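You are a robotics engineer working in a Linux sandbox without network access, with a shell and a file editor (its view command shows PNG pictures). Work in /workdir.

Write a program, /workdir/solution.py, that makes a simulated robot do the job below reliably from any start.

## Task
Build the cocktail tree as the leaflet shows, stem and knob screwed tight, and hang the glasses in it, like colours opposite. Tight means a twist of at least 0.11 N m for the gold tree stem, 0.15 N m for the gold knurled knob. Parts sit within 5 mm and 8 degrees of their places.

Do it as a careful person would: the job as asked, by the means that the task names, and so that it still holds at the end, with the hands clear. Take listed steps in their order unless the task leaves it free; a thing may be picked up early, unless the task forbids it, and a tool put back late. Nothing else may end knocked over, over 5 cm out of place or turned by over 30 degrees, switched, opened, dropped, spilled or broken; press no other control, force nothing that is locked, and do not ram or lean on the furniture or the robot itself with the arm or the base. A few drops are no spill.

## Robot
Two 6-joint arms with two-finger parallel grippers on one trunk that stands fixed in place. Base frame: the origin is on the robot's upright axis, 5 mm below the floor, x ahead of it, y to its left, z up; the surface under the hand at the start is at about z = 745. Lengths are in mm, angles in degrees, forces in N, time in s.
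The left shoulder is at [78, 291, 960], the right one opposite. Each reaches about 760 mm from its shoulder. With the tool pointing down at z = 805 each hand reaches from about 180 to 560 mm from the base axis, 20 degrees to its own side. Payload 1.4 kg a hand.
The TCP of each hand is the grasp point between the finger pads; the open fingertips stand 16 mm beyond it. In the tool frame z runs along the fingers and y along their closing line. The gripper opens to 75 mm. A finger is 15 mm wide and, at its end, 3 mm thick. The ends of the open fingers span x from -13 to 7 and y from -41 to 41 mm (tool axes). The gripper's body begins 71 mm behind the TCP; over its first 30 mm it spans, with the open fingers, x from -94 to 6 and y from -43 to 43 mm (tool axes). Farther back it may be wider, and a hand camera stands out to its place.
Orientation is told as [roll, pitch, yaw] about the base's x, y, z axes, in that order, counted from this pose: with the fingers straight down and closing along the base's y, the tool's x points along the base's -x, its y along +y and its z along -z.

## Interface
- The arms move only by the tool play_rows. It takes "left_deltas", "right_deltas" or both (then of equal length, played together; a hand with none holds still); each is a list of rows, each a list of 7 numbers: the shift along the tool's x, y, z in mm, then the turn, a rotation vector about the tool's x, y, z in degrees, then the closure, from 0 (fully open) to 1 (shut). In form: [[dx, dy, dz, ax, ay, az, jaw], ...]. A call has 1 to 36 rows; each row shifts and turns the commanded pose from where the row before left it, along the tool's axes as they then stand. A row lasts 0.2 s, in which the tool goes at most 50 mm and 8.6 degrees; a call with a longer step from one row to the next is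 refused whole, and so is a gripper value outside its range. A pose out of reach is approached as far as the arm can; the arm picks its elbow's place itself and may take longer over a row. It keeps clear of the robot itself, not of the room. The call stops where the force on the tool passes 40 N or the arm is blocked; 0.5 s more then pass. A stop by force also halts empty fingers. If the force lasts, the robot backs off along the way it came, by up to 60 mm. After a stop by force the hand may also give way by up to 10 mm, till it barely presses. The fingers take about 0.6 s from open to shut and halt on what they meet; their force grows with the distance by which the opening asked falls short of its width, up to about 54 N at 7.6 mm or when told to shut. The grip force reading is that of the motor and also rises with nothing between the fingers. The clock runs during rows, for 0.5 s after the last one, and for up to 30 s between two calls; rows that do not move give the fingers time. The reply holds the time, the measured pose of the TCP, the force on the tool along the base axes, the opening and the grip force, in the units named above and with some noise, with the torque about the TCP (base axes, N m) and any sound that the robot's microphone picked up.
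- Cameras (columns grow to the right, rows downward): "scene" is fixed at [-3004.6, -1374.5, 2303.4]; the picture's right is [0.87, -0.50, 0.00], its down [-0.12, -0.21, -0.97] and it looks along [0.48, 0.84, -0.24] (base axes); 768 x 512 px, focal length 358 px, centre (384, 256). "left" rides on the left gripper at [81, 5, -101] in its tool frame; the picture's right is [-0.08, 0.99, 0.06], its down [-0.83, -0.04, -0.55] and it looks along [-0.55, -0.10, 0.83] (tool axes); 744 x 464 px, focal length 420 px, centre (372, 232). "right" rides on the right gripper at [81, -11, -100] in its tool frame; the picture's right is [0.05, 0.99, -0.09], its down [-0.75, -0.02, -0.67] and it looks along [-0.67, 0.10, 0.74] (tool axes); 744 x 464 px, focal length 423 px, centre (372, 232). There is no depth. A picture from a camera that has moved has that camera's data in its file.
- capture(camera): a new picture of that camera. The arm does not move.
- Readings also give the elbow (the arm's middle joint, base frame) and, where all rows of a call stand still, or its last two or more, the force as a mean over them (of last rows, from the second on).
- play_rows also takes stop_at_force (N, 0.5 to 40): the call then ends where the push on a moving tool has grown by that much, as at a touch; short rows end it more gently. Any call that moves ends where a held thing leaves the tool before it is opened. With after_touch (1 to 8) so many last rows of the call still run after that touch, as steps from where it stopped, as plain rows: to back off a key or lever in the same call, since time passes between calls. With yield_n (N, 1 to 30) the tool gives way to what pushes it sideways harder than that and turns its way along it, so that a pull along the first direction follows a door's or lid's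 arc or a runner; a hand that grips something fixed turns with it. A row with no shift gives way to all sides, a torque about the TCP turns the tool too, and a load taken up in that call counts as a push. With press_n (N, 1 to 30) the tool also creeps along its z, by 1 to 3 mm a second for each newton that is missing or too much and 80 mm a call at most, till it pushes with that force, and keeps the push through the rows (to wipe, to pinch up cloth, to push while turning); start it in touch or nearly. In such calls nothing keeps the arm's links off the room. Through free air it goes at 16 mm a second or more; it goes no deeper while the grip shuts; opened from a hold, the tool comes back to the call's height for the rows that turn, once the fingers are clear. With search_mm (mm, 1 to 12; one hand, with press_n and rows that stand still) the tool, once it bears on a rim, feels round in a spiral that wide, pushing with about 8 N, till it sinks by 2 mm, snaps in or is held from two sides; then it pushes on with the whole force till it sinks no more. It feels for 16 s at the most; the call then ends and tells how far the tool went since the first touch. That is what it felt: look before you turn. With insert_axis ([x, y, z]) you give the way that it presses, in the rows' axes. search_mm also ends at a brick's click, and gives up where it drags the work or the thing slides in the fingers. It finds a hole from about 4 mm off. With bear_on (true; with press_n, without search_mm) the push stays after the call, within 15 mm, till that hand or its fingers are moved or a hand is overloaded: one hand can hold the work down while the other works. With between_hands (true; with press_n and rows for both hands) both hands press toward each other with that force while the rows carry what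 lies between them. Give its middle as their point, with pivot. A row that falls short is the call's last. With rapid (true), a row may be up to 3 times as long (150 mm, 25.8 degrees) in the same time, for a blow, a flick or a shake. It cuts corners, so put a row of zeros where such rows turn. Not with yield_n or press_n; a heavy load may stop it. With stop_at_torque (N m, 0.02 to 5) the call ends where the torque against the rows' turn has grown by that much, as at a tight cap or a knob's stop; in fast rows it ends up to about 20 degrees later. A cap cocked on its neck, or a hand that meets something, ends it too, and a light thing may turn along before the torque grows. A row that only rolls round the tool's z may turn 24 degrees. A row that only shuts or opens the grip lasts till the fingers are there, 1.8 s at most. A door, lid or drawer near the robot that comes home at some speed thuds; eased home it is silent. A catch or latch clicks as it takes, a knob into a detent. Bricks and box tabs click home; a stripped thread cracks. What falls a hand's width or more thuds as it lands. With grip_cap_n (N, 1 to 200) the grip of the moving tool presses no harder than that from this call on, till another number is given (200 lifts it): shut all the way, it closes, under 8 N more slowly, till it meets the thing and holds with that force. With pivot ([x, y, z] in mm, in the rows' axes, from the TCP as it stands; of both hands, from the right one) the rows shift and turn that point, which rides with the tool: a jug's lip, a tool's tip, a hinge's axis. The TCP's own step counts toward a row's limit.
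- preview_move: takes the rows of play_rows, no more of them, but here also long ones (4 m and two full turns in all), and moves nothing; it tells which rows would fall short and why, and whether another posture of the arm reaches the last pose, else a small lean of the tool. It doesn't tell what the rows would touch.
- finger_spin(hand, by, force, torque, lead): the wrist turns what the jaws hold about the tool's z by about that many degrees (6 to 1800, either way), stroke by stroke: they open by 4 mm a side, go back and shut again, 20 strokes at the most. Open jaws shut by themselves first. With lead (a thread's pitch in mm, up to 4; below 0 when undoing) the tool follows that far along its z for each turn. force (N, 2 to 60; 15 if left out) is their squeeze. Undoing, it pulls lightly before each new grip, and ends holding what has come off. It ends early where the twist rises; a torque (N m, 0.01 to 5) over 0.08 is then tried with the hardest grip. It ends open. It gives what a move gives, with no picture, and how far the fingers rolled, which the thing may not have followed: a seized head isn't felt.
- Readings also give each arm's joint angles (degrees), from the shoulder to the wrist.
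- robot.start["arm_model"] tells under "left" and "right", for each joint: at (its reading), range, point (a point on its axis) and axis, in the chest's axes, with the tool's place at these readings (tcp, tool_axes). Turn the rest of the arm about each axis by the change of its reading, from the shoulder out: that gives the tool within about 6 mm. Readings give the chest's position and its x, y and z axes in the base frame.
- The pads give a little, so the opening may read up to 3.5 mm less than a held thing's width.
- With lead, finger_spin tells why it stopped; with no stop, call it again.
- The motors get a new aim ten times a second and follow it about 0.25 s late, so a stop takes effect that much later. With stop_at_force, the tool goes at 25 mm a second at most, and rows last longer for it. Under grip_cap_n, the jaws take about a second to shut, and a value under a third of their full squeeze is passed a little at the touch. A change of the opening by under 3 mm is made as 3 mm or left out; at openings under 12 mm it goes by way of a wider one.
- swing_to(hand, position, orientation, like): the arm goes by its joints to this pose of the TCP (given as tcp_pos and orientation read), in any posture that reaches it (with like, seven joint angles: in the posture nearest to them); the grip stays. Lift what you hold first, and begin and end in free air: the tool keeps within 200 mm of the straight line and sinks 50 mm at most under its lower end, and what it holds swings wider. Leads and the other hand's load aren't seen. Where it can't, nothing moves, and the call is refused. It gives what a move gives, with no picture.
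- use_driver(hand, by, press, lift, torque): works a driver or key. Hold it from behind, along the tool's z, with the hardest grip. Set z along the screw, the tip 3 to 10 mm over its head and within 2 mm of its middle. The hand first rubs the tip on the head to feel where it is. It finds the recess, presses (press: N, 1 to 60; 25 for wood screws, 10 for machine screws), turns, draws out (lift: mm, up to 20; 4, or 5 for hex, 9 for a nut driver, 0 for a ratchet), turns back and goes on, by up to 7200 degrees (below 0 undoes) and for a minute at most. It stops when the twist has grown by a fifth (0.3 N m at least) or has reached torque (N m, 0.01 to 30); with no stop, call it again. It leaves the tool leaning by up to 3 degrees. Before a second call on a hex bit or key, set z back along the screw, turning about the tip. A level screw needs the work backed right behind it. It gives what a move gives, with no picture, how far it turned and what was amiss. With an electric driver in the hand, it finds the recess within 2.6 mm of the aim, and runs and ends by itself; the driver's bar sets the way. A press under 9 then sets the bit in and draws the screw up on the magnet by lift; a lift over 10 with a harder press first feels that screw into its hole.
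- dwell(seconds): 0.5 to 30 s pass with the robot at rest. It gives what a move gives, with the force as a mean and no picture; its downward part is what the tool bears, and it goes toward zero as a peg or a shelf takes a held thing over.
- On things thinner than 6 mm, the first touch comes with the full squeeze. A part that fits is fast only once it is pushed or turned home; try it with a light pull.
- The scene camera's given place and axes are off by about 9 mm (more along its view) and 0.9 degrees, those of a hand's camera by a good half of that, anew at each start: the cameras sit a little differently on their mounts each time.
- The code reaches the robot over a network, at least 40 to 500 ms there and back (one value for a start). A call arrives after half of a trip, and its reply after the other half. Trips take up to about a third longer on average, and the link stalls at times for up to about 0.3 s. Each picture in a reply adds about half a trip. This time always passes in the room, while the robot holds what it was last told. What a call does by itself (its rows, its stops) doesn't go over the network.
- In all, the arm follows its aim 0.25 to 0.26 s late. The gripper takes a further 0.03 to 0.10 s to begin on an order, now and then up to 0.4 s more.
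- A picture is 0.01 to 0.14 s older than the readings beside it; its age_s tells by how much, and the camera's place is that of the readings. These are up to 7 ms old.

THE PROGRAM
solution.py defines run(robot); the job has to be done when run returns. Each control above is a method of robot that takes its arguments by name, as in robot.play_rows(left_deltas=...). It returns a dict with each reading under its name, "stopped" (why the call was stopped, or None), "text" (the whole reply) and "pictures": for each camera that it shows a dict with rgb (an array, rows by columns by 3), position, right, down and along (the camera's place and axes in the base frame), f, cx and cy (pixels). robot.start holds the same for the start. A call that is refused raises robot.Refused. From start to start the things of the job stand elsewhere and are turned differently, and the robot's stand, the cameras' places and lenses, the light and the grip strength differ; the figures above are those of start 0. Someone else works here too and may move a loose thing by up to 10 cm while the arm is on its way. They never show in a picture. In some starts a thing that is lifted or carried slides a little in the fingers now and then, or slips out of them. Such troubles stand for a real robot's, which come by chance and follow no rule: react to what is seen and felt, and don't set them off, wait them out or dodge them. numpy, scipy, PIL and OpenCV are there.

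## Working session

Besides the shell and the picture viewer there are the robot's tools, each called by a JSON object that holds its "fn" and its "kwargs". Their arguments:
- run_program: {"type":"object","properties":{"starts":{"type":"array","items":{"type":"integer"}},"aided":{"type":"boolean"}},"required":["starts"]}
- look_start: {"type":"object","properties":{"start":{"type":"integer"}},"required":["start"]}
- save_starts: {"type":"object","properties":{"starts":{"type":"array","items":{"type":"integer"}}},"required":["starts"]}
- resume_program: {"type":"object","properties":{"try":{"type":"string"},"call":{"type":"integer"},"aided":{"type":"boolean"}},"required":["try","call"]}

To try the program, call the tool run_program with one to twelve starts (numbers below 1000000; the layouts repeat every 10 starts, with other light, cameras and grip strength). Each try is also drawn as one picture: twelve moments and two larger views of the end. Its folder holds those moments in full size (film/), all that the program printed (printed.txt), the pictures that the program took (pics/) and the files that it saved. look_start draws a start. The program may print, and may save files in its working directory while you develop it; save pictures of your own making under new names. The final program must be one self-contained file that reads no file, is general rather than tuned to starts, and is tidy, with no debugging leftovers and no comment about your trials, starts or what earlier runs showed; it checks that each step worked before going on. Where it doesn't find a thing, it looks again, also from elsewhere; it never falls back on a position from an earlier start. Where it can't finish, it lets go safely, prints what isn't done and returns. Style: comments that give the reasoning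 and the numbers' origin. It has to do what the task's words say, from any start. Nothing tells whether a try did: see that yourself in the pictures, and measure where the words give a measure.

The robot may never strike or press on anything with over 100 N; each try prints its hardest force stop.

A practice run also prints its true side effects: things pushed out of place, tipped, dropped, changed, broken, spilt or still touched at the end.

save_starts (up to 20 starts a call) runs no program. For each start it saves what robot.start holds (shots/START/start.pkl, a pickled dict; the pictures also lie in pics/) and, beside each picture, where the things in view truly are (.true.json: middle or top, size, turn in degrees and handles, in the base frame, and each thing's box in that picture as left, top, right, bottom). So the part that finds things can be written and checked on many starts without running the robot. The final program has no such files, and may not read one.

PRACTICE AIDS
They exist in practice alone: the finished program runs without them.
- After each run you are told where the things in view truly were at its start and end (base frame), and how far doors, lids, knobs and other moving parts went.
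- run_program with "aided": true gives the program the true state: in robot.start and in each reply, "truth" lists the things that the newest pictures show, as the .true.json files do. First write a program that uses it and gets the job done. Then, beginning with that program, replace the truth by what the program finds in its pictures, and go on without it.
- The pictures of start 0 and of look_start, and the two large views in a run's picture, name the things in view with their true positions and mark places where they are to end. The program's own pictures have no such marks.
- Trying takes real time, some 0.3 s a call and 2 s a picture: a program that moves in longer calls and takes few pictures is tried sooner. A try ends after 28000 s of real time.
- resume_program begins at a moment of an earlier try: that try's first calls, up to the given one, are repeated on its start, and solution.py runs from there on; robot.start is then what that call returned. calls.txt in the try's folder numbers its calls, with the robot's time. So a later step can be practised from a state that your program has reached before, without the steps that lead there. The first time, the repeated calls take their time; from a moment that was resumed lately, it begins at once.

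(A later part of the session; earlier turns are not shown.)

```bash
cd /workdir; cat src/h_plan.py src/c_parts.py
```

```text
# ======================================================================================================
# Grasps
# ======================================================================================================

BACK_OFF, LIFT = 38.0, 30.0  # far enough for the fingertips to clear a part, and for a peg to clear its hole
SPIN_PINCH = np.array([-1, 0, 5.0])  # the point between the pads, in the tool frame, that holds a screw's head
FINGER_ROOM = 7.0  # each finger passes the part at this distance


class Grasps:
    """The ways to hold a kind of part: tool poses in its frame, for each way and each of its symmetries."""

    def __init__(self, kind, symmetries, force):
        self.kind, self.symmetries, self.force, self.ways = kind, np.array(symmetries), force, []

    def add(self, point, closing, width, pitches, depths, cost, role="", start=-Z):
        """Pinches `point` along `closing`, `depths` beyond the TCP, with the tool pitched from `start`."""
        for pitch, depth in itertools.product(pitches, depths):
            approach = rot(pitch * closing) @ unit(start - closing * (closing @ start))
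            R = np.c_[np.cross(closing, approach), closing, approach]
            tool = pose(R, point - R @ [-1, 0, depth])
            # The blades widen behind the pads and must not meet a thicker piece of the part first.
            points = apply(inv(tool), np.vstack([self.kind.shape.points, self.kind.skin]))
            if hand_shape(width + 1).distance((points[:, None] + box((-3, 3), [0], [-3])).reshape(-1, 3)).min() > 0:
                self.ways.append((tool, width, cost + 0.01 * max(depth, 0) ** 2, role))  # the tips hold less surely
        return self.gather()

    def gather(self):
        tools, self.width, self.cost, self.role = map(np.array, zip(*self.ways))
        self.tools = self.symmetries @ tools[:, None]
        return self

    def askew(self):
        """The same ways with the hand turned by up to 28 degrees; the closing fingers turn the part square."""
        grasps, turns = copy.copy(self), np.vstack([circle(8) * 14, circle(12) * 28])[:8 if self.kind is HUB else None]
        skews = np.array([pose(p=8 * Z) @ pose(rot([a, 0, b])) @ pose(p=-8 * Z) for a, b, _ in turns])
        tools = self.tools[:, ::12] if self.kind.shape.is_round else self.tools  # those that close level
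        grasps.tools, grasps.width = (tools[:, :, None] @ skews).reshape(len(tools), -1, 4, 4), self.width + 10
        return grasps

    def with_actual(self, thing, others=True):
        """These ways and, last, the one in which the thing is seen to sit in the hand."""
        grasps = Grasps(self.kind, self.symmetries, self.force)
        _, width, _, role = self.ways[thing.way]
        if role == "spin" and thing.local[2, 2] > -np.cos(12 * DEG):
            role = ""
        grasps.ways = self.ways * others + [(inv(thing.local), width, 0, role)]
        return grasps.gather()


def opening_for(width):
    return min(75, round(width + 2 * FINGER_ROOM))


def make_grasps():
    """Roles: "seat" may put the part in its place, "spin" holds it along its axis, "" only moves it about."""
    turns = [pose(rot(a * Z)) for a in range(0, 360, 15)]
    all_round, slanted = range(0, 360, 15), [s * a for s in (-1, 1) for a in (30, 36, 42, 46, 50, 55, 60, 65)]
    across = [s * a for s in (-1, 1) for a in (70, 80, 90, 100, 110, 120, 128, 135, 139)]
    glass = Grasps(PINK_GLASS, turns, 12).add(Z * 55, Y, 56, range(-70, 71, 10), [0], 0, "seat")
    glass.add(Z * 65, Y, 56, (-71, -67, -63), [8], 1, "seat")  # these reach farthest
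    hub = Grasps(HUB, turns[::6] + [turn @ pose(rot(180 * X), Z * HUB_HEIGHT) for turn in turns[::6]], 25)
    hub.add(Z * HUB_HEIGHT / 2, Y, 56, range(-90, 90, 9), [3, 6, 9], 0, "seat")
    for side in (-1, 1):
        hub.add(Z * HUB_HEIGHT / 2 + [16 * side, 0, 5], -side * Y, 56, (-52, -47, -40), [9], 1, "seat")
    stem = Grasps(STEM, turns, 200).add(Z * 58, Y, 22.2, slanted + across, [0, 4, 8], 0)  # at its centre of mass
    knob = Grasps(KNOB, turns, 30).add(Z * 29, Y, 22.2, slanted + across, [4, 7.5, 10], 0)
    for pitch in (-6, -3, 0, 3, 6):
        stem.add(Z * 119, Y, 36, [pitch], [5], abs(pitch) / 3, "spin")
        knob.add(Z * 28, Y, 22.2, [pitch], [5], abs(pitch) / 3, "spin")
    branch = Grasps(BRANCH, [np.eye(4)], 200)
    for side in (-1, 1):
        for x, cost in ((1, 1.5), (14, 0.4), (26, 0), (40, 0.5)):
            branch.add(np.array([x, 0, 7]), side * Y, 11, all_round, [2, 6, 10.5], cost, "seat")
            branch.add(np.array([x, 0, 8]), side * Y, 11, [-side * 14 - a for a in (50, 53, 56)], [10.5], cost, "seat")
        for x in (25, 42):
            branch.add(np.array([x, 0, 7]), side * Z, 14, all_round, [6, 10], 0.5, start=Y)
        for a in (35, 50, 70, 90, 110, 130, 145):  # across the ring, closing level as the branch lies on the table
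            closing = side * unit(np.cross(rot(a * Z) @ Y, BRANCH.rests[0][0][2]))
            branch.add(RING_MIDDLE - 4 * Z, closing, 53.2, range(0, 360, 10), [9], 1.2)
    foot = Grasps(FOOT, turns, 200).add(Z * 36, Y, 8, [-60, -57, -54, *range(-50, 51, 10)], [10, 12], 0)
    return {PINK_GLASS: glass, PURPLE_GLASS: glass, HUB: hub, STEM: stem, KNOB: knob, BRANCH: branch, FOOT: foot}


GRASPS = make_grasps()


def squared_up(kind, T):
    """A round part's pose with its y axis level, so that one of its grasps closes level too."""
    if kind.shape.is_round and abs(T[2, 2]) < 0.9:
        return pose(frame(T[:3, 2], Z), T[:3, 3])
    return T


def backed_off(tools, by=BACK_OFF):
    return tools @ pose(p=-by * Z)


def awkwardness(tools, joints):
    """Prefers joints away from their ends, fingers that close level and a tool that points down."""
    return 3 * reach_cost(joints) + 2 * tools[..., 2, 1] ** 2 + 0.6 * (1 + tools[..., 2, 2])


def grasp_costs(obstacles, grasps, T, allowed=True):
    """Cost of each (way, symmetry) of taking a part at T, or of leaving it there; inf where that cannot be done."""
    arm, tools = obstacles.arm, T @ grasps.tools
    cost = np.full(tools.shape[:2], np.inf)
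    index = np.nonzero(np.reshape(allowed, (-1, 1)) & above_table(tools, grasps, obstacles.height))
    tools, way = tools[index], index[0]
    joints = arm.joints_for(np.stack([tools, backed_off(tools, 0.6 * BACK_OFF), pose(p=0.6 * LIFT * Z) @ tools]))
    found = awkwardness(tools, joints).mean(0)
    for tool in obstacles.unlucky:
        found += 4 * (norm((tools - tool)[:, :3] * [60, 60, 60, 1], axis=(1, 2)) < 30)
    for width in set(grasps.width[way]):
        some = np.isfinite(found) & (grasps.width[way] == width)
        if some.any():
            wide, narrow = hand_spheres(opening_for(width)), hand_spheres(round(width))
            gap = np.min([obstacles.of_hand(tools[some], np.vstack([wide, narrow[:24], wide[::3] - [0, 0, 25, 0]])),
                          obstacles.of_hand(pose(p=LIFT * Z) @ tools[some], wide[-39:]),
                          *(obstacles.of_links(Posture(arm, q[some])) for q in joints)], axis=0)
            found[some] += np.where(gap < 1, np.inf, 2 / np.maximum(gap, 1))
    cost[index] = found
    return cost


def taking(obstacles, kind, T, allowed=True):
    """The grasps by which a part at T is taken, and their costs: square ones if any will do."""
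    grasps = GRASPS[kind]
    costs = grasp_costs(obstacles, grasps, T, allowed)
    stands = kind.shape.is_round and T[2, 2] > 0.9
    if costs.min() > 6 and not stands:
        askew = grasp_costs(obstacles, grasps.askew, T, allowed) + 4
        if askew.min() < costs.min():
            return grasps.askew, askew
    return grasps, costs


def above_table(tools, grasps, height):
    """A quick first test of grasps: the hand's outermost corners keep off the table."""
    corners = np.array([[6, 0, 16], [-6, 0, 16], [-20, 0, 0], [-100, 25, -55], [104, 0, -96]])
    lowest = tools[..., 2, 3] + (tools[..., 2, :3:2] @ corners[:, ::2].T - abs(tools[..., 2, 1:2]) * (
        corners[:, 1] + np.minimum(grasps.width / 2 + FINGER_ROOM, 37.5)[:, None, None])).min(-1)
    return (lowest > height) & (tools[..., 2, 2] < -0.1)


# ======================================================================================================
# Getting a part into the right hand the right way round, if need be by way of the table
# ======================================================================================================

MOVE_COST = 6.0  # each further pick and put is worth this much awkwardness


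class Stop:
    """A pose in which a part is let go, and the one in which it then comes to rest."""

    def __init__(self, release, rest=None):
        self.release, self.rest = release, release if rest is None else rest
        self.cost, self.suits = 0.0, lambda rest: True


def room_around(world, points, leave_out=()):
    """Distance on the table from each point to the nearest thing, reserved place or table edge."""
    room = np.minimum(world.table_margin(points) + 10, points[:, 0] - 180)
    for thing in world.things:
        if thing not in leave_out:
            room = np.minimum(room, cKDTree(apply(thing.T, thing.kind.bulk[::3])[:, :2]).query(points[:, :2])[0])
    for centre, radius in world.reserved:
        room = np.minimum(room, norm(points[:, :2] - centre[:2], axis=1) - radius)
    return room


def table_stops(world, thing):
    """Free places within easy reach, with the poses in which the part may be left there."""
    kind, grid = thing.kind, box(range(220, 700, 20), range(-760, 761, 20), [world.height])
    room = room_around(world, grid, [thing])
    for other in world.loose(*PARTS):  # a hand that reaches far lies low, and needs the table free before the part
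        base = world.nearest_arm(other.middle).base
        if other is not thing and norm((other.middle - base)[:2]) > 620:
            room = np.minimum(room, norm((grid - other.middle - 120 * unit(base - other.middle))[:, :2], axis=1) - 30)
    far = np.min([norm((grid - arm.base)[:, :2], axis=1) for arm in world.arms], axis=0)
    merit, spots = np.where((room > 40) & (far < 640), np.minimum(room, 100) - abs(far - 380) / 5, -np.inf), []
    while len(spots) < 16 and np.isfinite(merit.max()):
        spots.append(grid[merit.argmax()])
        merit[norm(grid - spots[-1], axis=1) < 110] = -np.inf
    R, height = kind.rests[0]
    manners = [(R, R, height)]
    if kind in (STEM, KNOB):
        manners.append((kind.rests[1][0], *kind.rests[1]))
    if kind is BRANCH:  # let go when rolled by 35 degrees it sinks onto peg and ring; it would balance at 60
        manners += [(rot(9 * Y) @ rot(roll * X), R, height) for roll in (-35, 35) if thing.T[2, 2] < 0.9]
        manners += [(kind.rests[k][0], *kind.rests[k]) for k in (3, 5) if thing.T[2, 2] < -0.3]
    stops = []
    for spot, (released, resting, height) in itertools.product(spots, manners):
        period = 1 if kind.shape.is_round and resting[2, 2] > 0.99 else kind.period
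        for yaw in range(0, period, 15 if kind is HUB else 30):
            turn = pose(rot(yaw * Z), spot) @ pose(p=-(resting @ kind.shape.middle) * [1, 1, 0])
            stops.append(Stop(turn @ pose(released, -Z * (kind.shape.points @ released[2]).min()),
                              turn @ pose(resting, Z * height)))
    skins = carried(np.array([stop.rest for stop in stops]), kind.skin)
    room = room_around(world, skins.reshape(-1, 3), [thing]).reshape(len(stops), -1).min(1)
    return [stop for stop, free in zip(stops, room) if free > 18]


class Leg:
    """One pick and put: by which arm, where to, and what each way of holding costs from then on."""

    def __init__(self, arm, stop, onward):
        self.arm, self.stop, self.onward = arm, stop, onward


def plan_leg(world, thing, goals, arms, role):
    """The first leg of the cheapest chain of picks and puts that ends with one of the arms at one of the goals."""
    obstacles = [Obstacles(world, arm, [thing], other_arm=False) for arm in world.arms]
    grasps, holder = GRASPS[thing.kind], thing.parent if thing.parent in world.arms else None
    if holder:
        grasps = grasps.with_actual(thing)
    finishing = [(arm in arms) & ((grasps.role == role) | (not role)) for arm in world.arms]
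    stops, exact = [Stop(squared_up(thing.kind, thing.T))] + goals, set()
    costs = np.full((2, 2, len(stops), len(grasps.cost)), np.inf)  # by taking or putting, arm, stop and way

    def work_out(putting, a, j):
        allowed = finishing[a] if 0 < j <= len(goals) else True
        if j == 0:
            costs[0, a, 0] = taking(obstacles[a], thing.kind, stops[0].rest)[1].min(1)
        else:
            T = stops[j].release if putting else stops[j].rest
            allowed = allowed & stops[j].suits(stops[j].rest)
            costs[putting, a, j] = grasp_costs(obstacles[a], grasps, T, allowed).min(1) + stops[j].cost
        exact.add((putting, a, j))

    def guess(T, allowed=(True, True)):
        tools = T @ grasps.tools
        cost, index = np.full((2, *tools.shape[:2]), np.inf), above_table(tools, grasps, world.height + 1)
        for a, arm in enumerate(world.arms):
            if norm((T[:3, 3] - arm.base)[:2]) < 780:
                cost[a][index] = 1.5 + awkwardness(tools[index], arm.joints(tools[index]))
        return [np.where(may, c.min(1), np.inf) for may, c in zip(allowed, cost)]

    def search():
        """Value iteration on guessed costs, which are worked out properly along the best chain only."""
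        for _ in range(150):
            left = np.where([0 < j <= len(goals) for j in range(len(stops))], 0, np.inf)
            for _ in range(4):
                onward = (costs[1] + left[:, None]).min(1) + grasps.cost + MOVE_COST
                left = np.minimum(left, (costs[0] + onward[:, None]).min((0, 2)))
            if np.isinf(left[0]):
                break
            chain, j = [], 0
            while left[j] > 0:
                a, way = np.unravel_index((costs[0, :, j] + onward).argmin(), onward.shape)
                chain.append((0, a, j))
                j = int((costs[1, a, :, way] + left).argmin())
                chain.append((1, a, j))
            if exact.issuperset(chain):
                _, a, j = chain[1]
                return left[0], Leg(world.arms[a], stops[j], (costs[1, a, j] + grasps.cost)[:, None])
            for link in set(chain) - exact:
                work_out(*link)
        return np.inf, None

    for a, arm in enumerate(world.arms):
        if holder:
            costs[0, a, 0, -1] = 0 if arm is holder else np.inf
            exact.add((0, a, 0))
        else:
            work_out(0, a, 0)
    if np.isinf(costs[0, :, 0]).all() or not goals:
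        return None
    costs[1, :, 1:] = np.stack([np.add(guess(goal.release, finishing), goal.cost) for goal in goals], axis=1)
    total, leg = search()
    if total > 2 * MOVE_COST + 3:
        between = table_stops(world, thing)
        stops += between
        for stop in between:
            take = guess(stop.rest)
            both = [take, take if abs(stop.release - stop.rest)[:3, :3].max() < 0.01 else guess(stop.release)]
            costs = np.concatenate([costs, np.array(both)[:, :, None]], axis=2)
        total, leg = search()
    return leg


def plan_hook(world, arm, thing):
    """A tool pose with the shut fingertips resting behind a bump of the thing, and the pull that is to follow."""
    inward = unit((arm.base - thing.middle) * [1, 1, 0])
    ground = pose(frame(Z, inward), [*thing.middle[:2], world.height])
    body = apply(inv(ground) @ thing.T, thing.kind.bulk)
    xs, ys = np.arange(-60, 100, 2.0), np.arange(-52, 53, 4.0)
    obstacles, best = Obstacles(world, arm, [thing], other_arm=False), (np.inf, None)
    # Rolled by a quarter turn the camera is beside the hand, so that it can lie flat and reach far.
    for lean, roll in itertools.product((30, 40, 48, 54, 58, 61, 64, 67), (-90, 90)):
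        ahead = body[:, 0] - xs[:, None]
        under = np.where(ahead > -2, body[:, 2] + 3 - ahead * np.tan((80 - lean) * DEG), 0)  # the fingers taper by 10
        rests = np.array([under[:, abs(body[:, 1] - y) < 6].max(1, initial=4) for y in ys])
        climbs = np.max([np.roll(rests, -k, axis=1) for k in range(9)], axis=0) - rests
        climbs = np.min([np.roll(climbs, k, axis) for k in (-1, 0, 1) for axis in (0, 1)], axis=0)  # if it is a little off
        j, i = np.nonzero(climbs > 2.5)
        if len(i):
            R = ground[:3, :3] @ rot(lean * Y) @ frame(-Z, X) @ rot(roll * Z)
            tools = poses(R, apply(ground, np.c_[xs[i], ys[j], rests[j, i]]) - 16 * R[:, 2])
            joints = arm.joints_for(tools)
            costs = reach_cost(joints) - np.minimum(climbs[j, i], 7) + 0.1 * abs(ys[j] - body[:, 1].mean())
            costs[np.minimum(obstacles.of_hand(tools, hand_spheres(2)),
                             obstacles.of_links(Posture(arm, np.nan_to_num(joints)))) < 1] = np.inf
            best = min(best, (costs.min(), tools[costs.argmin()]), key=lambda entry: entry[0])
    skin = apply(thing.T, thing.kind.skin) + 4 * Z
    free = obstacles.of_spheres(skin + np.arange(10, 81, 10)[:, None, None] * inward, np.zeros(len(skin))) > 2
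    if best[1] is None or not free[:2].all():
        raise Trouble(f"the {thing.kind.name} is out of reach")
    return best[1], inward * 10 * np.cumprod(free).sum()


# ======================================================================================================
# The parts. Their measures come from outlines fitted to close pictures taken from several sides.
# Each part's origin is the middle of the face that it sits on in the finished tree, with z up.
# ======================================================================================================

BOSS_TOP, FOOT_STUD_TOP = 28.0, 41.0
COLLAR_TOP, STEM_LENGTH = 121.0, 156.0
HUB_HEIGHT, SOCKET_RADIUS = 26.0, 17.5
PEG_LENGTH, RING_MIDDLE = 20.0, np.array([82.5, 0.0, 14.0])
GLASS_SINKS = 26.0  # the glass's shoulder meets the ring this far above its base


class Kind:
    """A sort of thing: its shape, how many there are, and the (rotation, height) in which it rests on a plane."""

    def __init__(self, name, shape, count, rests, period=360):
        self.name, self.shape, self.count, self.rests, self.period = name, shape, count, rests, period
        self.colour = shape.colours[0]
        self.cell = 2.0 if shape.radius < 35 else 2.5 if shape.radius < 85 else 6.0
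        low, high = shape.points.min(0), shape.points.max(0)
        grid = box(*[np.arange(a + self.cell / 2, b, self.cell) for a, b in zip(low, high)])
        depth = -shape.distance(grid)
        self.bulk = grid[(depth > 0) & (depth < 1.6 * self.cell)]  # enough points to draw its silhouette
        both = np.vstack([shape.points, self.bulk[:0 if self.cell > 3 else None]])
        self.skin = both[np.unique(both // 11, axis=0, return_index=True)[1]]  # and to keep it clear of others


def make_kinds():
    upright, lying = (np.eye(3), 0.0), rot(90 * Y)
    foot = Shape(2.5, True).add_turned([(90, 0), (90, 22.5), (88.6, 24)], MARBLE)
    foot.add_turned([(21.8, 24), (21.8, BOSS_TOP)], GOLD)
    foot.add_piece(np.vstack([circle(8) * 4 + Z * z for z in (BOSS_TOP, FOOT_STUD_TOP)]), GOLD)
    stem = Shape(2.0, True).add_turned([(20, 0), (20, 3.6), (11.1, 15.8), (11.1, 109), (18, 117), (18, COLLAR_TOP),
                                        (5, COLLAR_TOP), (5, 144.2), (2.8, 144.2), (2.8, STEM_LENGTH)], GOLD)
    knob = Shape(1.2, True).add_turned([(10.7, 0), (10.7, 3.7), (7.8, 8.1), (7.8, 14), (11.1, 18.1), (11.1, 36.1),
                                        (6.5, 43), (1.7, 45)], GOLD)
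    hub = Shape(2.0).add_solid(box((-28, 28), (-28, 28), (0, HUB_HEIGHT)), WALNUT)
    for z, up in ((HUB_HEIGHT, 1), (0, -1)):
        hub.add_hole(circle(16)[::up] * 5.7 + Z * z, Z * up, WALNUT)
        for out in circle(4):
            hub.add_hole(circle(4, 0.5)[::up] * 5.4 * 2 ** 0.5 + out * SOCKET_RADIUS + Z * z, Z * up, WALNUT)
    branch = Shape(2.0).add_turned([(26.6, 6), (26.6, 14)], GOLD, bore=21.4, at=RING_MIDDLE * X)
    branch.add_solid(box((-5, 58), (-5.5, 5.5), (0, 14)), GOLD)
    branch.add_solid(box((-5, 5), (-4.7, 4.7), (0.5 - PEG_LENGTH, 1)), GOLD)
    rest = Shape(5.0).add_solid(box((-125, 125), (-37, 37), (0, 24)), BEECH)
    # A branch rests on peg and ring (tilted by 14), level in the rest, on either side, on its back, or leaning.
    branch_rests = [(rot(14 * Y), 20.6), (np.eye(3), 23.0), (rot(180 * X), 14.0)]
    for side in (-1, 1):
        branch_rests += [(rot(-14.5 * Y) @ rot(90 * side * X), 6.6), (rot(-10 * Y) @ rot(40 * side * X), 17.0)]
    kinds = [Kind("foot", foot, 1, [upright]), Kind("branch rest", rest, 1, [upright], 180),
             Kind("hub", hub, 1, [upright, (lying, 28.0)], 90),
             Kind("stem", stem, 1, [upright, (rot(91 * Y), 20.0)]), Kind("branch", branch, 4, branch_rests),
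             Kind("knob", knob, 1, [upright, (lying, 11.1)])]
    for name, colour in (("pink glass", PINK), ("purple glass", PURPLE)):
        glass = Shape(2.5, True).add_turned([(16.3, 0), (20.3, 25.5), (28, 30), (28, 74)], colour)
        glass.add_hole(circle(48) * 25.8 + Z * 74, Z, colour)
        kinds.append(Kind(name, glass, 2, [upright, (lying, 28.0)]))
    return kinds


KINDS = FOOT, REST, HUB, STEM, BRANCH, KNOB, PINK_GLASS, PURPLE_GLASS = make_kinds()
PARTS, GLASSES = KINDS[2:], KINDS[-2:]

# A finger is a blade: (z, x of its back edge, thickness of its front edge) in the tool frame, from pictures.
FINGER = [(16, -6, 2.2), (0, -19.9, 5.1), (-12.3, -28.5, 7.2), (-28, -43, 13.7), (-40, -61, 18.7), (-56, -100, 24)]
FINGER_FRONT = 6.2


@functools.lru_cache(maxsize=64)
def hand_shape(opening):
    hand = Shape(1.5)
    for side in (-1, 1):
        cuts = [np.array([[FINGER_FRONT, 0, z], [FINGER_FRONT, thick, z], [back, min(thick, 3), z], [back, 0, z]])
                for z, back, thick in FINGER]
        cuts = [(cut + Y * (opening / 2 + 0.4)) * [1, side, 1] for cut in cuts]
        for a, b in zip(cuts, cuts[1:]):
            hand.add_piece(np.vstack([a, b]), BLACK)
            if b[0, 2] >= -40:
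                hand.add_line(a[1], b[1], X, side * unit(np.cross(b[1] - a[1], a[2] - a[1])), BLACK)
            if b[0, 2] >= -28:
                hand.add_line(a[3], b[3], -side * Y, unit(np.cross(Y, b[3] - a[3])), BLACK)
        hand.add_line(cuts[0][0], cuts[0][3], -side * Y, Z, BLACK)
    half = max(43.0, opening / 2 + 24)
    return hand.add_piece(box((-100, 7), (-half, half), (-88, -55)), BLACK)
```

```bash
cd /workdir; cat dev/har.py solution.py dev/fk.sh dev/ed.py; cat src/a_base.py
```

```text
"""dev harness"""
import sys,os,pickle,time,traceback,functools,io
os.environ['OPENBLAS_NUM_THREADS']='1'
import sol as S
from sol import *
from dbg import overlay
cv2.setNumThreads(1)
np.set_printoptions(precision=1,suppress=True,linewidth=200)
LOG=None; N=[0]; CLK=[0]; TRUTH=[None]
def log(*a):
    global LOG
    if LOG is None: LOG=open('dev.txt','w')
    print(f'[{N[0]} {CLK[0]:.0f}]',*a,file=LOG,flush=True)
def say(*a): print(f'[{N[0]}]',*a); log('##',*a)
class P(pickle.Pickler):
    def persistent_id(s,o):
        if isinstance(o,S.Kind): return S.KINDS.index(o)
        if isinstance(o,Wrap): return 'robot'
        if isinstance(o,S.Fit): return 'none'
class U(pickle.Unpickler):
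    robot=None
    def persistent_load(s,i): return s.robot if i=='robot' else None if i=='none' else S.KINDS[i]
def dump(o,p):
    with open(p,'wb') as f: P(f).dump(o)
def load(p,robot=None):
    u=U(open(p,'rb')); u.robot=robot; return u.load()
def checkpoint(rig,tag=''):
    os.makedirs('ck',exist_ok=True); dump(rig,f'ck/{N[0]}.pkl'); log('CHECKPOINT',tag)
class Wrap:
    def __init__(s,robot): s._r=robot; s.start=robot.start; s.Refused=robot.Refused
    def __getattr__(s,name):
        def f(**k):
            r=getattr(s._r,name)(**k); N[0]+=1; CLK[0]=r.get('clock',CLK[0]); s.last=r
            if r.get('truth'): TRUTH[0]=r['truth']
            if name!='capture':
                h=k.get('hand') or ('left' if 'left_deltas' in k else 'right'); rows=k.get(h+'_deltas')
                log(h[0],*([len(rows),np.sum(rows,0)[:6],round(rows[-1][6],2)] if rows else []),{a:b for a,b in k.items() if 'deltas' not in a and a!='hand'} or '','->',np.array(r[h+'_tcp_pos']),np.array(r[h+'_orientation']),'F',np.array(r[h+'_contact_force']),'t',r[h+'_ft_torque'][2],'w',r[h+'_width'],r[h+'_gripper_force'],'STOP '+r['stopped'] if r['stopped'] else '',*[l for l in r['text'].split('\n') if not l.startswith(('left','right','chest','head','clock','truth'))])
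            return r
        return f
_see=S.World.see
def see(s,arm,data):
    os.makedirs('ov',exist_ok=True); n=s.pictures+1
    w,nw=s.white,s.not_white; s.white,s.not_white=w.astype(np.uint8),nw.astype(np.uint8)
    dump((s,arm,{**data,'rgb':cv2.imencode('.png',data['rgb'],[cv2.IMWRITE_PNG_COMPRESSION,1])[1]}),f'ov/{n}.pkl'); s.white,s.not_white=w,nw
    before={t:t.local.copy() for t in s.things}; t0=time.process_time()
    v=_see(s,arm,data)
    cv2.imwrite(f'ov/{n}.jpg',overlay(S,v)[...,::-1],[cv2.IMWRITE_JPEG_QUALITY,92])
    o=[]
    for t in s.things:
        nm=t.kind.name.replace('branch rest','rest')[:4]
        if t not in before: o.append(f'NEW {nm}{t.middle}')
        elif t is arm.held or norm(step_between(before[t],t.local))>4: o.append(f'{"HELD " if t is arm.held else ""}{nm}{step_between(before[t],t.local)}'+(f' s{t.fit.support:.2f}/{t.fit.share:.2f}' if t.seen_in==n else ' unseen'))
        elif t.misses: o.append(f'{nm} m{t.misses}')
    o+=[f'GONE {t.kind.name}' for t in before if t not in s.things]
    log(f'PIC {n} {arm.name[0]} {time.process_time()-t0:.1f}s',sum(t.seen_in==n for t in s.things),'; '.join(o))
    return v
def hook(): S.World.see=see
def trace(cls,*names):
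    for n in names:
        def mk(f,n):
            def g(s,*a,**k):
                log('>>',n,*[x.name if isinstance(x,(Arm,Kind)) else f'{x.kind.name}{x.middle}' if isinstance(x,Thing) else f'stop{x.rest[:3,3]}{x.release[:3,2]}' if isinstance(x,Stop) else x if isinstance(x,np.ndarray) and x.size<4 else '' for x in a]); return f(s,*a,**k)
            return g
        setattr(cls,n,mk(getattr(cls,n),n))
def resume(robot,run,call):
    N[0]=call; return load(f'/workdir/runs/{run}/ck/{call}.pkl',Wrap(robot))
def tr(name): return [(*[int(x) for x in t['centre']],int(t['yaw']),t['tilt']) for t in TRUTH[0] if name in t['name']]
def extra(r): return [l for l in r['text'].split('\n') if not l.startswith(('left','right','chest','head','clock','truth'))]
def alltrace():
    hook(); trace(Handler,'pick','put_down','look_anew','fetch'); trace(Builder,'draw_foot','set_aside','draw_nearer','make_way','lay_down','verify')
    f=Builder.press_home
    def ph(s,arm,slot,*a):
        rel=lambda:np.r_[(inv(s.place_of(slot))@arm.held.T)[:3,3],(inv(s.place_of(slot))@arm.held.T)[:2,2]/DEG]
        b=rel(); r=f(s,arm,slot,*a); log('## press',slot,b,'->',rel(),r); return r
    Builder.press_home=ph
def drive(robot,H=None):
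    ns=Builder.next_step
    def step(s): checkpoint(s); return ns(s)
    Builder.next_step=step
    sb=Builder.setback
    def setback(s,t): log('## TROUBLE',t,[f'{f.name}:{f.lineno}' for f in traceback.extract_tb(t.__traceback__) if 'sol' in f.filename][2:]); print(N[0],end=' '); sb(s,t)
    Builder.setback=setback
    H=H or Builder(Wrap(robot))
    try: H.build()
    except Exception: say(traceback.format_exc()[-700:])
    say('END',len(H.tree),'pics',H.world.pictures,'cpu',round(time.process_time()))
import sys; sys.path.insert(0,'/workdir/dev')
from har import *
alltrace()
START=int(os.getcwd().split('start')[-1])
def tighten(H,L,W):
    h=L.name; nm='knurled' if ('knob',0) in H.tree else 'tree stem'
    def st(r,cap=False):
        if cap: H.robot.capture(camera=W.name)
        return f"{r[h+'_orientation'][2]}/{r[h+'_ft_torque'][2]}"+(str(extra(r)) if extra(r) else '')+(f" [{[t[2:4] for t in tr(nm)]} {[t[3] for t in tr('foot')+tr('hub')]}]" if cap else '')
    def turn(a,**k): return H.play(L,[L.aim@pose(rot(a*Z))],**k)
    log('## T',st(H.shut(L,200),1))
    top=1.3 if (START,nm) in ((34,'tree stem'),(44,'knurled'),(46,'knurled')) else 0.35
    o=[]
    for i in range(30):
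        o.append(st(turn(1.5),i%2==1))
        if L.twist>top or L.opening<10: break
    log('## T',*o)
Builder.tighten=tighten
S.SETBACKS=3
def run(robot): drive(robot)
cd /workdir/dev; export OPENBLAS_NUM_THREADS=1; python3 build.py; echo ${@:-0 30 40 1 21 2 12 3 33 4 24 34 5 15 6 16 26 7 37 8 9 49} | xargs -n 1 -P 2 timeout 250 python3 fake.py 2>&1 | sed 's| draw_nearer,plan_hook||g' | cut -c1-270
def sub(f,*pairs):
    p=f'/workdir/src/{f}' if not f.startswith('/') else f
    import glob
    p=glob.glob(p+'*')[0]; s=open(p).read()
    for a,b in zip(pairs[::2],pairs[1::2]):
        if isinstance(a,tuple):
            i=s.index(a[0]); j=s.index(a[1],i) if a[1] else len(s); s=s[:i]+b+s[j:]
        else:
            assert s.count(a)==1,(s.count(a),a); s=s.replace(a,b)
    open(p,'w').write(s)
"""Builds the cocktail tree and hangs the glasses in it.

Lengths are in mm and angles in degrees unless a name says otherwise. Poses are 4 x 4 matrices.
"""
import copy
import functools
import itertools

import cv2
import numpy as np
from scipy.sparse.csgraph import dijkstra
from scipy.spatial import ConvexHull, cKDTree
from scipy.spatial.transform import Rotation

# ======================================================================================================
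# Geometry
# ======================================================================================================

X, Y, Z = np.eye(3)
DEG = np.pi / 180
norm = np.linalg.norm


def unit(v):
    v = np.asarray(v, float)
    return v / (norm(v, axis=-1, keepdims=True) + 1e-12)


def rot(vector):
    """Rotation matrix of a rotation vector."""
    return cv2.Rodrigues(np.asarray(vector, float) * DEG)[0]


def rotvec(R):
    return Rotation.from_matrix(R[:3, :3]).as_rotvec() / DEG


def angle_between(a, b):
    return np.arccos(np.clip(unit(a) @ unit(b), -1, 1)) / DEG


def swing(a, b):
    """The smallest rotation that takes direction a to direction b."""
    axis = np.cross(a, b)
    if norm(axis) < 1e-9:
        axis = np.cross(a, X if abs(unit(a)[0]) < 0.9 else Y)
    return rot(unit(axis) * angle_between(a, b))


def pose(R=None, p=None):
    T = np.eye(4)
    if R is not None:
        T[:3, :3] = R[:3, :3]
    if p is not None:
        T[:3, 3] = p
    return T


def inv(T):
    return pose(T[:3, :3].T, -T[:3, :3].T @ T[:3, 3])


def apply(T, points):
    return np.asarray(points, float) @ T[:3, :3].T + T[:3, 3]


def shifted(T, by):
    return pose(T, T[:3, 3] + by)


def nudged(T, step):
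    """T shifted by step[:3] and turned about its own origin by step[3:], both in its parent's axes."""
    return pose(rot(step[3:6]) @ T[:3, :3], T[:3, 3] + step[:3])


def step_between(A, B):
    """The step for which nudged(A, step) is B."""
    return np.r_[B[:3, 3] - A[:3, 3], rotvec(B[:3, :3] @ A[:3, :3].T)]


def step_map(R, lever=(0, 0, 0)):
    """6 x 6 matrix that re-expresses a step through R and refers it to a point `lever` away."""
    M = np.zeros((6, 6))
    M[:3, :3] = M[3:, 3:] = R[:3, :3]
    M[:3, 3:] = np.cross(R[:3, :3].T, lever).T * DEG
    return M


def spread(shift, turn):
    """Covariance of a step from standard deviations (numbers or triples)."""
    return np.diag(np.r_[np.broadcast_to(shift, 3), np.broadcast_to(turn, 3)].astype(float) ** 2)


def circle(count, phase=0.0):
    a = (np.arange(count) + phase) * 2 * np.pi / count
    return np.c_[np.cos(a), np.sin(a), np.zeros(count)]


def box(xs, ys, zs):
    return np.array(list(itertools.product(xs, ys, zs)), float)
```

```bash
cd /workdir; cat dev/fake.py; cat src/d_vision.py
```

```text
"""kinematic stand-in: tests planning and flow only"""
from har import *
import layouts,har
from top import why
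class FR(Wrap):
    Refused=KeyError
    def __init__(s): pass
def make(s):
    s0,w=load('lay.pkl')[s%10]
    for t in list(w.things):
        if not t.confirmed and sum(u.kind is t.kind for u in w.things)>t.kind.count: w.forget(t)
    f0,f=layouts.foot(s0),layouts.foot(s)
    foot=[t for t in w.things if t.kind is FOOT][0]
    M=pose(rot((f['yaw']-f0['yaw'])*Z),[*f['centre'][:2],0])@pose(p=-foot.local[:3,3]*[1,1,0])
    for t in w.things: t.local=M@t.local; t.seen_from=[X*0,X*100]; t.misses=0
    tm=World.table_margin
    grid=box(MAP_X,MAP_Y,[0]); m=tm(w,apply(inv(M),grid)).reshape(w.white.shape)
    w.white,w.not_white=(m>0)*1.,(m<=0)*1.
    H=Builder.__new__(Builder); Rig.__init__=lambda s,r:None; H.arms=w.arms; H.world=w; H.__init__(None); H.robot=FR(); H.s=s
    for a in H.arms: a.read=a.aim=Posture(a,PARKED).tool
    return H
OUT=[]
def play(s,arm,aims,**k):
    N[0]+=1
    if np.isnan(arm.joints(aims[-1])).any(): OUT.append('NAN'); return {'stopped':None}
    arm.read=arm.aim=aims[-1]
    if arm.jaw<1: arm.opening=75*(1-arm.jaw)
    arm.twist=0.5
    return {'stopped':None}
def shut(s,arm,f): arm.jaw=1.; arm.opening=s.wd
def look(s,arm):
    w=s.world; w.pictures+=1
    for t in w.things: t.seen_in=w.pictures; t.seen_from.append(arm.camera.T[:3,3])
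ap=Handler.approach
def approach(s,arm,t,on):
    way=ap(s,arm,t,on); sk=min(norm(step_between(t.T@x,arm.T)[3:]) for x in GRASPS[t.kind].tools[way])>9; s.wd=GRASPS[t.kind].width[way]; OUT.append(arm.name[0].upper()+t.kind.name[:2]+'~'*int(sk)); return way
def press(s,arm,slot,*a):
    arm.read=arm.aim=shifted(arm.read,-Z*s.height_over(arm.held,slot)); tilt=angle_between(arm.held.T[:3,2]*np.sign(arm.held.T[2,2]),Z); OUT.append('+'+(f'{tilt:.0f}' if tilt>2.5 else '')); return True
ins=Handler.inspect
def inspect(s,*a,**k):
    r=ins(s,*a,**k)
    if r is None: OUT.append('(blind)')
    return r
def tag(name,t):
    f=getattr(Builder,name)
    def g(s,*a,**k): OUT.append(t(s,*a) if callable(t) else t); return f(s,*a,**k)
    setattr(Builder,name,g)
def install():
    Rig.play,Rig.shut,Rig.look,Handler.approach,Builder.press_home,Handler.inspect=play,shut,look,approach,press,inspect
    World.see=lambda *a:None; FR.start={'pictures':{'left':0,'right':0}}
    tag('set_aside','>'); tag('draw_nearer',lambda s,t:f'HOOK-{t.kind.name[:2]}'); tag('lay_down','LAY'); tag('draw_foot',lambda s:f'DRAG{norm((s.site-s.foot.middle)[:2]):.0f}')
    def setback(s,t):
        OUT.append(f'[{t} '+','.join(f.name for f in traceback.extract_tb(t.__traceback__)[2:] if 'sol' in f.filename and f.name not in('next_step','travel','route'))+']')
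        if s.attempted is not None: s.world.unlucky.append(s.attempted)
        dump(s,f'/tmp/f{s.s}.pkl')
    rt=Obstacles.route
    def route(o,a,b):
        try: return rt(o,a,b)
        except Trouble:
            if not any(x[0]=='q' for x in OUT): OUT.append(why(o,a)+' -> '+why(o,b))
            raise
    Obstacles.route=route
    Builder.setback=setback; S.SETBACKS=2
    ns=Builder.next_step
    def step(s):
        if len(OUT)>90: raise RuntimeError('loop')
        return ns(s)
    Builder.next_step=step
if __name__=='__main__':
    install()
    for s in map(int,sys.argv[1:]):
        OUT.clear(); H=make(s); t0=time.time()
        try: H.build()
        except Exception: OUT.append(traceback.format_exc()[-300:] if len(OUT)<90 else 'LOOP'); dump(H,f'/tmp/f{s}.pkl')
        print(s,len(H.tree),f'{time.time()-t0:.0f}s',H.site[:2],' '.join(OUT).replace('> ','>').replace(' +','+'),flush=True)
        if 'Error' in OUT[-1]: sys.exit(255)
# ======================================================================================================
# Pictures
# ======================================================================================================

# Each material's hue angle in the plane of (log R/G, log G/B) after white balance on the table: centre,
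# half width, and the chroma from which it counts. Measured in hand-camera pictures under varied light.
HUES = {GOLD: (87, 25, 0.25), WALNUT: (29, 22, 0.10), MARBLE: (158, 42, 0.06), BEECH: (50, 13, 0.16),
        PINK: (-20, 23, 0.085), PURPLE: (-70, 26, 0.085)}


def ramp(value, middle, width):
    return np.clip((value - middle) / width + 0.5, 0, 1)


def sample(image, at):
    """Bilinear samples of an image at an array of pixel positions."""
    at = at.astype(np.float32)
    return cv2.remap(image, at[..., 0], at[..., 1], cv2.INTER_LINEAR, borderMode=cv2.BORDER_REPLICATE)


class Picture:
    """A hand camera's picture, with a 0..1 map for each material. Poses here are in the camera's frame."""

    def __init__(self, data, whites):
        self.rgb, self.f = data["rgb"], data["f"]
        self.centre = np.array([data["cx"], data["cy"]]) - 0.5
        self.size = np.array(self.rgb.shape[1::-1])
        smooth = cv2.GaussianBlur(self.rgb.astype(np.float32), (0, 0), 0.9)
        red, green, blue = cv2.split(smooth)
        a, b = np.log((red + 6) / (green + 6)), np.log((green + 6) / (blue + 6))  # 6: tames the grain of dark pixels
        self.bright = cv2.max(red, cv2.max(green, blue))
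        neutral = (self.bright < 246) & (green > 90) & (abs(a) < 0.22) & (abs(b) < 0.22)
        # The table is white, so most neutral pixels tell the camera's colour cast; `whites` keeps its history.
        if neutral.mean() > 0.25 or not whites:
            whites.append([np.median(c[neutral][::7]) if neutral.any() else 0.0 for c in (a, b)])
        white = np.median(whites, axis=0)
        self.chroma, hue = cv2.cartToPolar(a - float(white[0]), b - float(white[1]), angleInDegrees=True)
        self.chroma -= float(norm(white)) * ramp(self.bright, 246, 8)  # clipped pixels have lost the cast
        self.maps = {}
        for colour, (middle, half, least) in HUES.items():
            off = abs(abs(hue - (middle + 180) % 360) - 180)
            self.maps[colour] = ramp(half - off, 0, 8) * ramp(self.chroma, least, least)
        # A flat gold face that mirrors a lamp is white, and whiter than the table.
        dimmest = cv2.min(red, cv2.min(green, blue))
        glare = ramp(dimmest, max(232.0, float(np.percentile(dimmest[::6, ::6], 92)) + 22), 10)
        self.maps[GOLD] = np.maximum(self.maps[GOLD], cv2.dilate(glare, np.ones((3, 3), np.uint8)))
        self.maps[BLACK] = ramp(-self.bright, -115, 130) * ramp(-self.chroma, -0.3, 0.2)
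        # Shadows change brightness but not colour, so colour differences weigh more in locating an edge.
        self.tones = cv2.merge([(red + green + blue) / 3, 2 * (red - green), 2 * (green - blue)])

    def project(self, points):
        return points[..., :2] / np.maximum(points[..., 2:], 1.0) * self.f + self.centre

    def rays(self, pixels):
        xy = (np.asarray(pixels, float) - self.centre) / self.f
        return np.concatenate([xy, np.ones(xy.shape[:-1] + (1,))], axis=-1)

    def inside(self, pixels, margin=0):
        return ((pixels >= margin) & (pixels <= self.size - 1 - margin)).all(-1)

    def paint(self, bodies, grow=0):
        """Mask of the pixels that the (shape, pose) bodies cover."""
        mask = np.zeros(self.rgb.shape[:2], np.uint8)
        for shape, M in bodies:
            for corners in shape.corners:
                points = apply(M, corners)
                if points[:, 2].min() > 4:
                    hull = cv2.convexHull((self.project(points) * 8).astype(np.int32))
                    cv2.fillConvexPoly(mask, hull, 1, shift=3)
        return cv2.dilate(mask, np.ones((2 * grow + 1,) * 2, np.uint8)) if grow else mask


class Outline:
    """The edges of a shape at pose M that a picture should show, given the other (shape, pose) bodies."""

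    def __init__(self, picture, shape, M, others=()):
        back = inv(M)
        local, tangent, outward, colour, contour = shape.edges(back[:3, 3])
        points = apply(M, local)
        pixels = picture.project(points)
        across = np.cross(points, tangent @ M[:3, :3].T)  # normal of the plane through eye and edge
        length = norm(across, axis=1) / norm(points, axis=1)
        normal = unit(across[:, :2]) * np.sign((across * (outward @ M[:3, :3].T)).sum(1))[:, None]
        beside = picture.rays(pixels + 3 * normal) * points[:, 2:]
        keep = picture.inside(pixels, 4) & (points[:, 2] > 20) & (length > 0.25)
        outer = contour & np.isinf(shape.entry(back[:3, 3], apply(back, beside)))
        outer |= contour & (colour != shape.colours[0]) & (norm(local[:, :2], axis=1) > 10)  # gold boss on marble
        self.whole = max(1, (outer & (length > 0.25)).sum())
        for other, N in others:
            if keep.any() and overlap_in_view(shape, M, other, N):
                there, index = inv(N), np.flatnonzero(keep)
                share = other.entry(there[:3, 3], apply(there, np.vstack([points[index], beside[index]])))
                share = share.reshape(2, -1)
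                # An edge is lost behind another body, and also in front of one of the same material.
                keep[index] = (share.min(0) > 1) & ~(np.isfinite(share[1]) & (colour[index] == other.colours[0]))
        self.local, self.pixels, self.normal = local[keep], pixels[keep], normal[keep]
        self.colour, self.outer = colour[keep], outer[keep]

    def search(self, picture, reach):
        """Looks along each normal for the edge; returns its offset in pixels and a 0..1 strength."""
        offsets = np.arange(-reach - 4, reach + 5)
        lines = self.pixels[:, None] + offsets[:, None] * self.normal[:, None]
        side = self.normal[:, None, ::-1] * [1, -1]
        tones = (sample(picture.tones, lines + side) + sample(picture.tones, lines - side)) / 2
        slope = norm(tones[:, 2:] - tones[:, :-2], axis=2)[:, 2:-2]
        before, here, after = slope[:, :-2], slope[:, 1:-1], slope[:, 2:]
        material = np.zeros(lines.shape[:2])
        for colour in set(self.colour):
            material[self.colour == colour] = sample(picture.maps[colour], lines[self.colour == colour])
        mean = (material[:, :-2] + material[:, 1:-1] + material[:, 2:]) / 3
        drop = np.clip(mean[:, :-6] - mean[:, 6:], 0, 1)  # the material inside, something else outside
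        # Inner edges have no such test, so they count only once the fit is close.
        kind = np.where(self.outer[:, None], drop, 0.6 * (reach <= 3) * (here > 10))
        strength = kind * here / (here + 15) * ((here >= before) & (here > after))
        best = (strength * (1 - 0.4 * (offsets[4:-4] / reach) ** 2)).argmax(1)
        low, top, high, strength = (v[np.arange(len(best)), best] for v in (before, here, after, strength))
        return best - reach + np.clip(0.5 * (high - low) / (2 * top - low - high + 1e-6), -0.5, 0.5), strength


def overlap_in_view(a, A, b, B):
    p, q = apply(A, a.middle), apply(B, b.middle)
    cones = np.arcsin(min(1, a.radius / norm(p))) + np.arcsin(min(1, b.radius / norm(q)))
    return angle_between(p, q) * DEG < cones


class Fit:
    """A shape's pose fitted to the edges in a picture, from a guess M with covariance `loose`."""

    def __init__(self, picture, shape, M, loose, others=(), reaches=(12, 8, 5, 3, 2), begin=None):
        self.M, self.support, self.count, self.share, self.merit = M if begin is None else begin, 0.0, 0, 0.0, 0.0
        stiff = np.zeros((7, 7))
        stiff[:6, :6] = np.linalg.inv(loose + 1e-6 * np.eye(6))
        stiff[6, 6] = 1 / 0.25 ** 2  # blur and sharpening move a whole outline in or out by about 0.25 px
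        swell = 0.0
        for reach in reaches:
            outline = Outline(picture, shape, self.M, others)
            if outline.outer.sum() < 10:
                return
            offset, strength = outline.search(picture, reach)
            found = outline.pixels + offset[:, None] * outline.normal
            # Neighbouring samples share their errors, so at most one for each 6 px, and 60 in all, count fully.
            cells = len(np.unique((outline.pixels // 6) @ [1, 1000]))
            worth = min(cells, 60) / len(offset)
            for scale in (0.6 * reach, 0.3 * reach, 0.25 * reach):
                points = apply(self.M, outline.local)
                miss = ((picture.project(points) - found) * outline.normal).sum(1) + swell * outline.outer
                pull = np.c_[outline.normal, -(outline.normal * points[:, :2]).sum(1) / points[:, 2]]
                pull *= picture.f / points[:, 2:]
                J = np.c_[pull, np.cross(points - self.M[:3, 3], pull) * DEG, outline.outer]
                weight = worth * ramp(strength, 0.25, 0.4) / (1 + (miss / scale) ** 2) ** 2 / (0.7 * scale) ** 2
                H, g = J.T @ (J * weight[:, None]), -J.T @ (miss * weight)
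                step = np.linalg.solve(H + stiff, g - stiff @ np.r_[step_between(M, self.M), swell])
                self.M, swell = nudged(self.M, step), swell + step[6]
        # What the picture alone says about a step from self.M, with the swell eliminated.
        g = g - H @ step
        g[6] -= stiff[6, 6] * swell
        link = H[:6, 6] / (H[6, 6] + stiff[6, 6])
        self.information, self.gradient = H[:6, :6] - np.outer(link, H[6, :6]), g[:6] - link * g[6]
        self.outline, self.found = outline, found
        self.agrees = (abs(miss) < 1.3) & (strength > 0.12)
        self.count = int(self.agrees[outline.outer].sum())
        self.support = self.count / outline.outer.sum()  # of the outline that should show
        self.share = self.count / outline.whole  # of the whole outline
        self.merit = self.count * self.support ** 2
```

```bash
cd /workdir; grep -n -A3 "STOP" runs/018_start46/dev.txt | cut -c1-260 | head -30; grep "## T " runs/018_start44/dev.txt | cut -c1-700
```

```text
272:[247 456] l 30 [ -51.5  164.7 -170.5  -15.1   -8.1 -200.9] 1.0  -> [355.9  59.7 852.3] [ -1.1  -4.8 -77. ] F [0.1 0.2 0.7] t 0.02 w 0.0 0.0 STOP stopped in row 7 (left hand): the held thing left the tool; the commanded pose is now the measured one stopped 
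273-[247 456] ## TROUBLE the left arm was stopped on its way: stopped in row 7 (left hand): the held thing left the tool; the commanded pose is now the measured one ['screw:2128', 'insert:2022', 'go:1632', 'travel:1268', 'freely:1261']
274-[247 456] CHECKPOINT 
275-[247 456] >> fetch knob[357.4  67.6 841.2]   
--
313:[279 526] l 19 [-29.3  51.5  -3.5 -41.8  -2.4  96. ] 1.0  -> [210.1  86.4 811.5] [ -6.8  23.5 -28.2] F [ 0.2 -0.1  0. ] t 0.02 w 0.0 0.2 STOP stopped in row 7 (left hand): the held thing left the tool; the commanded pose is now the measured one stopped in 
314-[279 526] ## TROUBLE the left arm was stopped on its way: stopped in row 7 (left hand): the held thing left the tool; the commanded pose is now the measured one ['screw:2122', 'fetch:1815', 'put_down:1790', 'go:1632', 'travel:1268', 'freely:1261']
315-[280 530] l 17 [ -89.4  287.9 -351.1  -13.2  -67.6  -33.4] 1.0  -> [ 302.4  363.7 1106.4] [ -0.5 -39.9  15.3] F [ 0.2  0.  -1.5] t -0.01 w 0.0 0.1 
316-[280 530] ## END 2 pics 62 cpu 44
[147 247] ## T 53.0/0.55 [[(853, 112)] [-112, -167]]
[148 248] ## T 52.4/0.71
[349 557] ## T 31.5/0.14 [[(943, 57)] [-112, -154]]
[394 581] ## T 30.9/0.23 29.7/0.31 [[(943, 57)] [-112, -154]] 28.5/0.27 26.5/0.33 [[(943, 56)] [-112, -154]] 24.9/0.36 23.7/0.3 [[(943, 56)] [-112, -154]] 22.2/0.41 20.9/0.34 [[(943, 54)] [-112, -154]] 19.7/0.4 18.1/0.4 [[(943, 53)] [-112, -154]] 17.1/0.47 15.0/0.36 [[(943, 52)] [-112, -154]] 13.6/0.38 12.6/0.45 [[(943, 51)] [-112, -154]] 11.1/0.46 9.6/0.43 [[(943, 50)] [-112, -154]] 8.4/0.42 7.0/0.5 [[(943, 49)] [-112, -154]] 5.6/0.5 5.5/0.46 [[(943, 48)] [-112, -154]] 4.2/0.5 1.8/0.37 [[(943, 47)] [-112, -154]] 0.0/0.42 -1.5/0.36 [[(943, 47)] [-112, -154]] -3.2/0.33 -5.0/0.31 [[(943, 47)] [-112, -154]] -6.0/0.33 -8.3/0.24 [[(943, 47)] [-112, -154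]] -9.9/0.37 -11.0/0.41 [[(943, 46)] [-112, 
```

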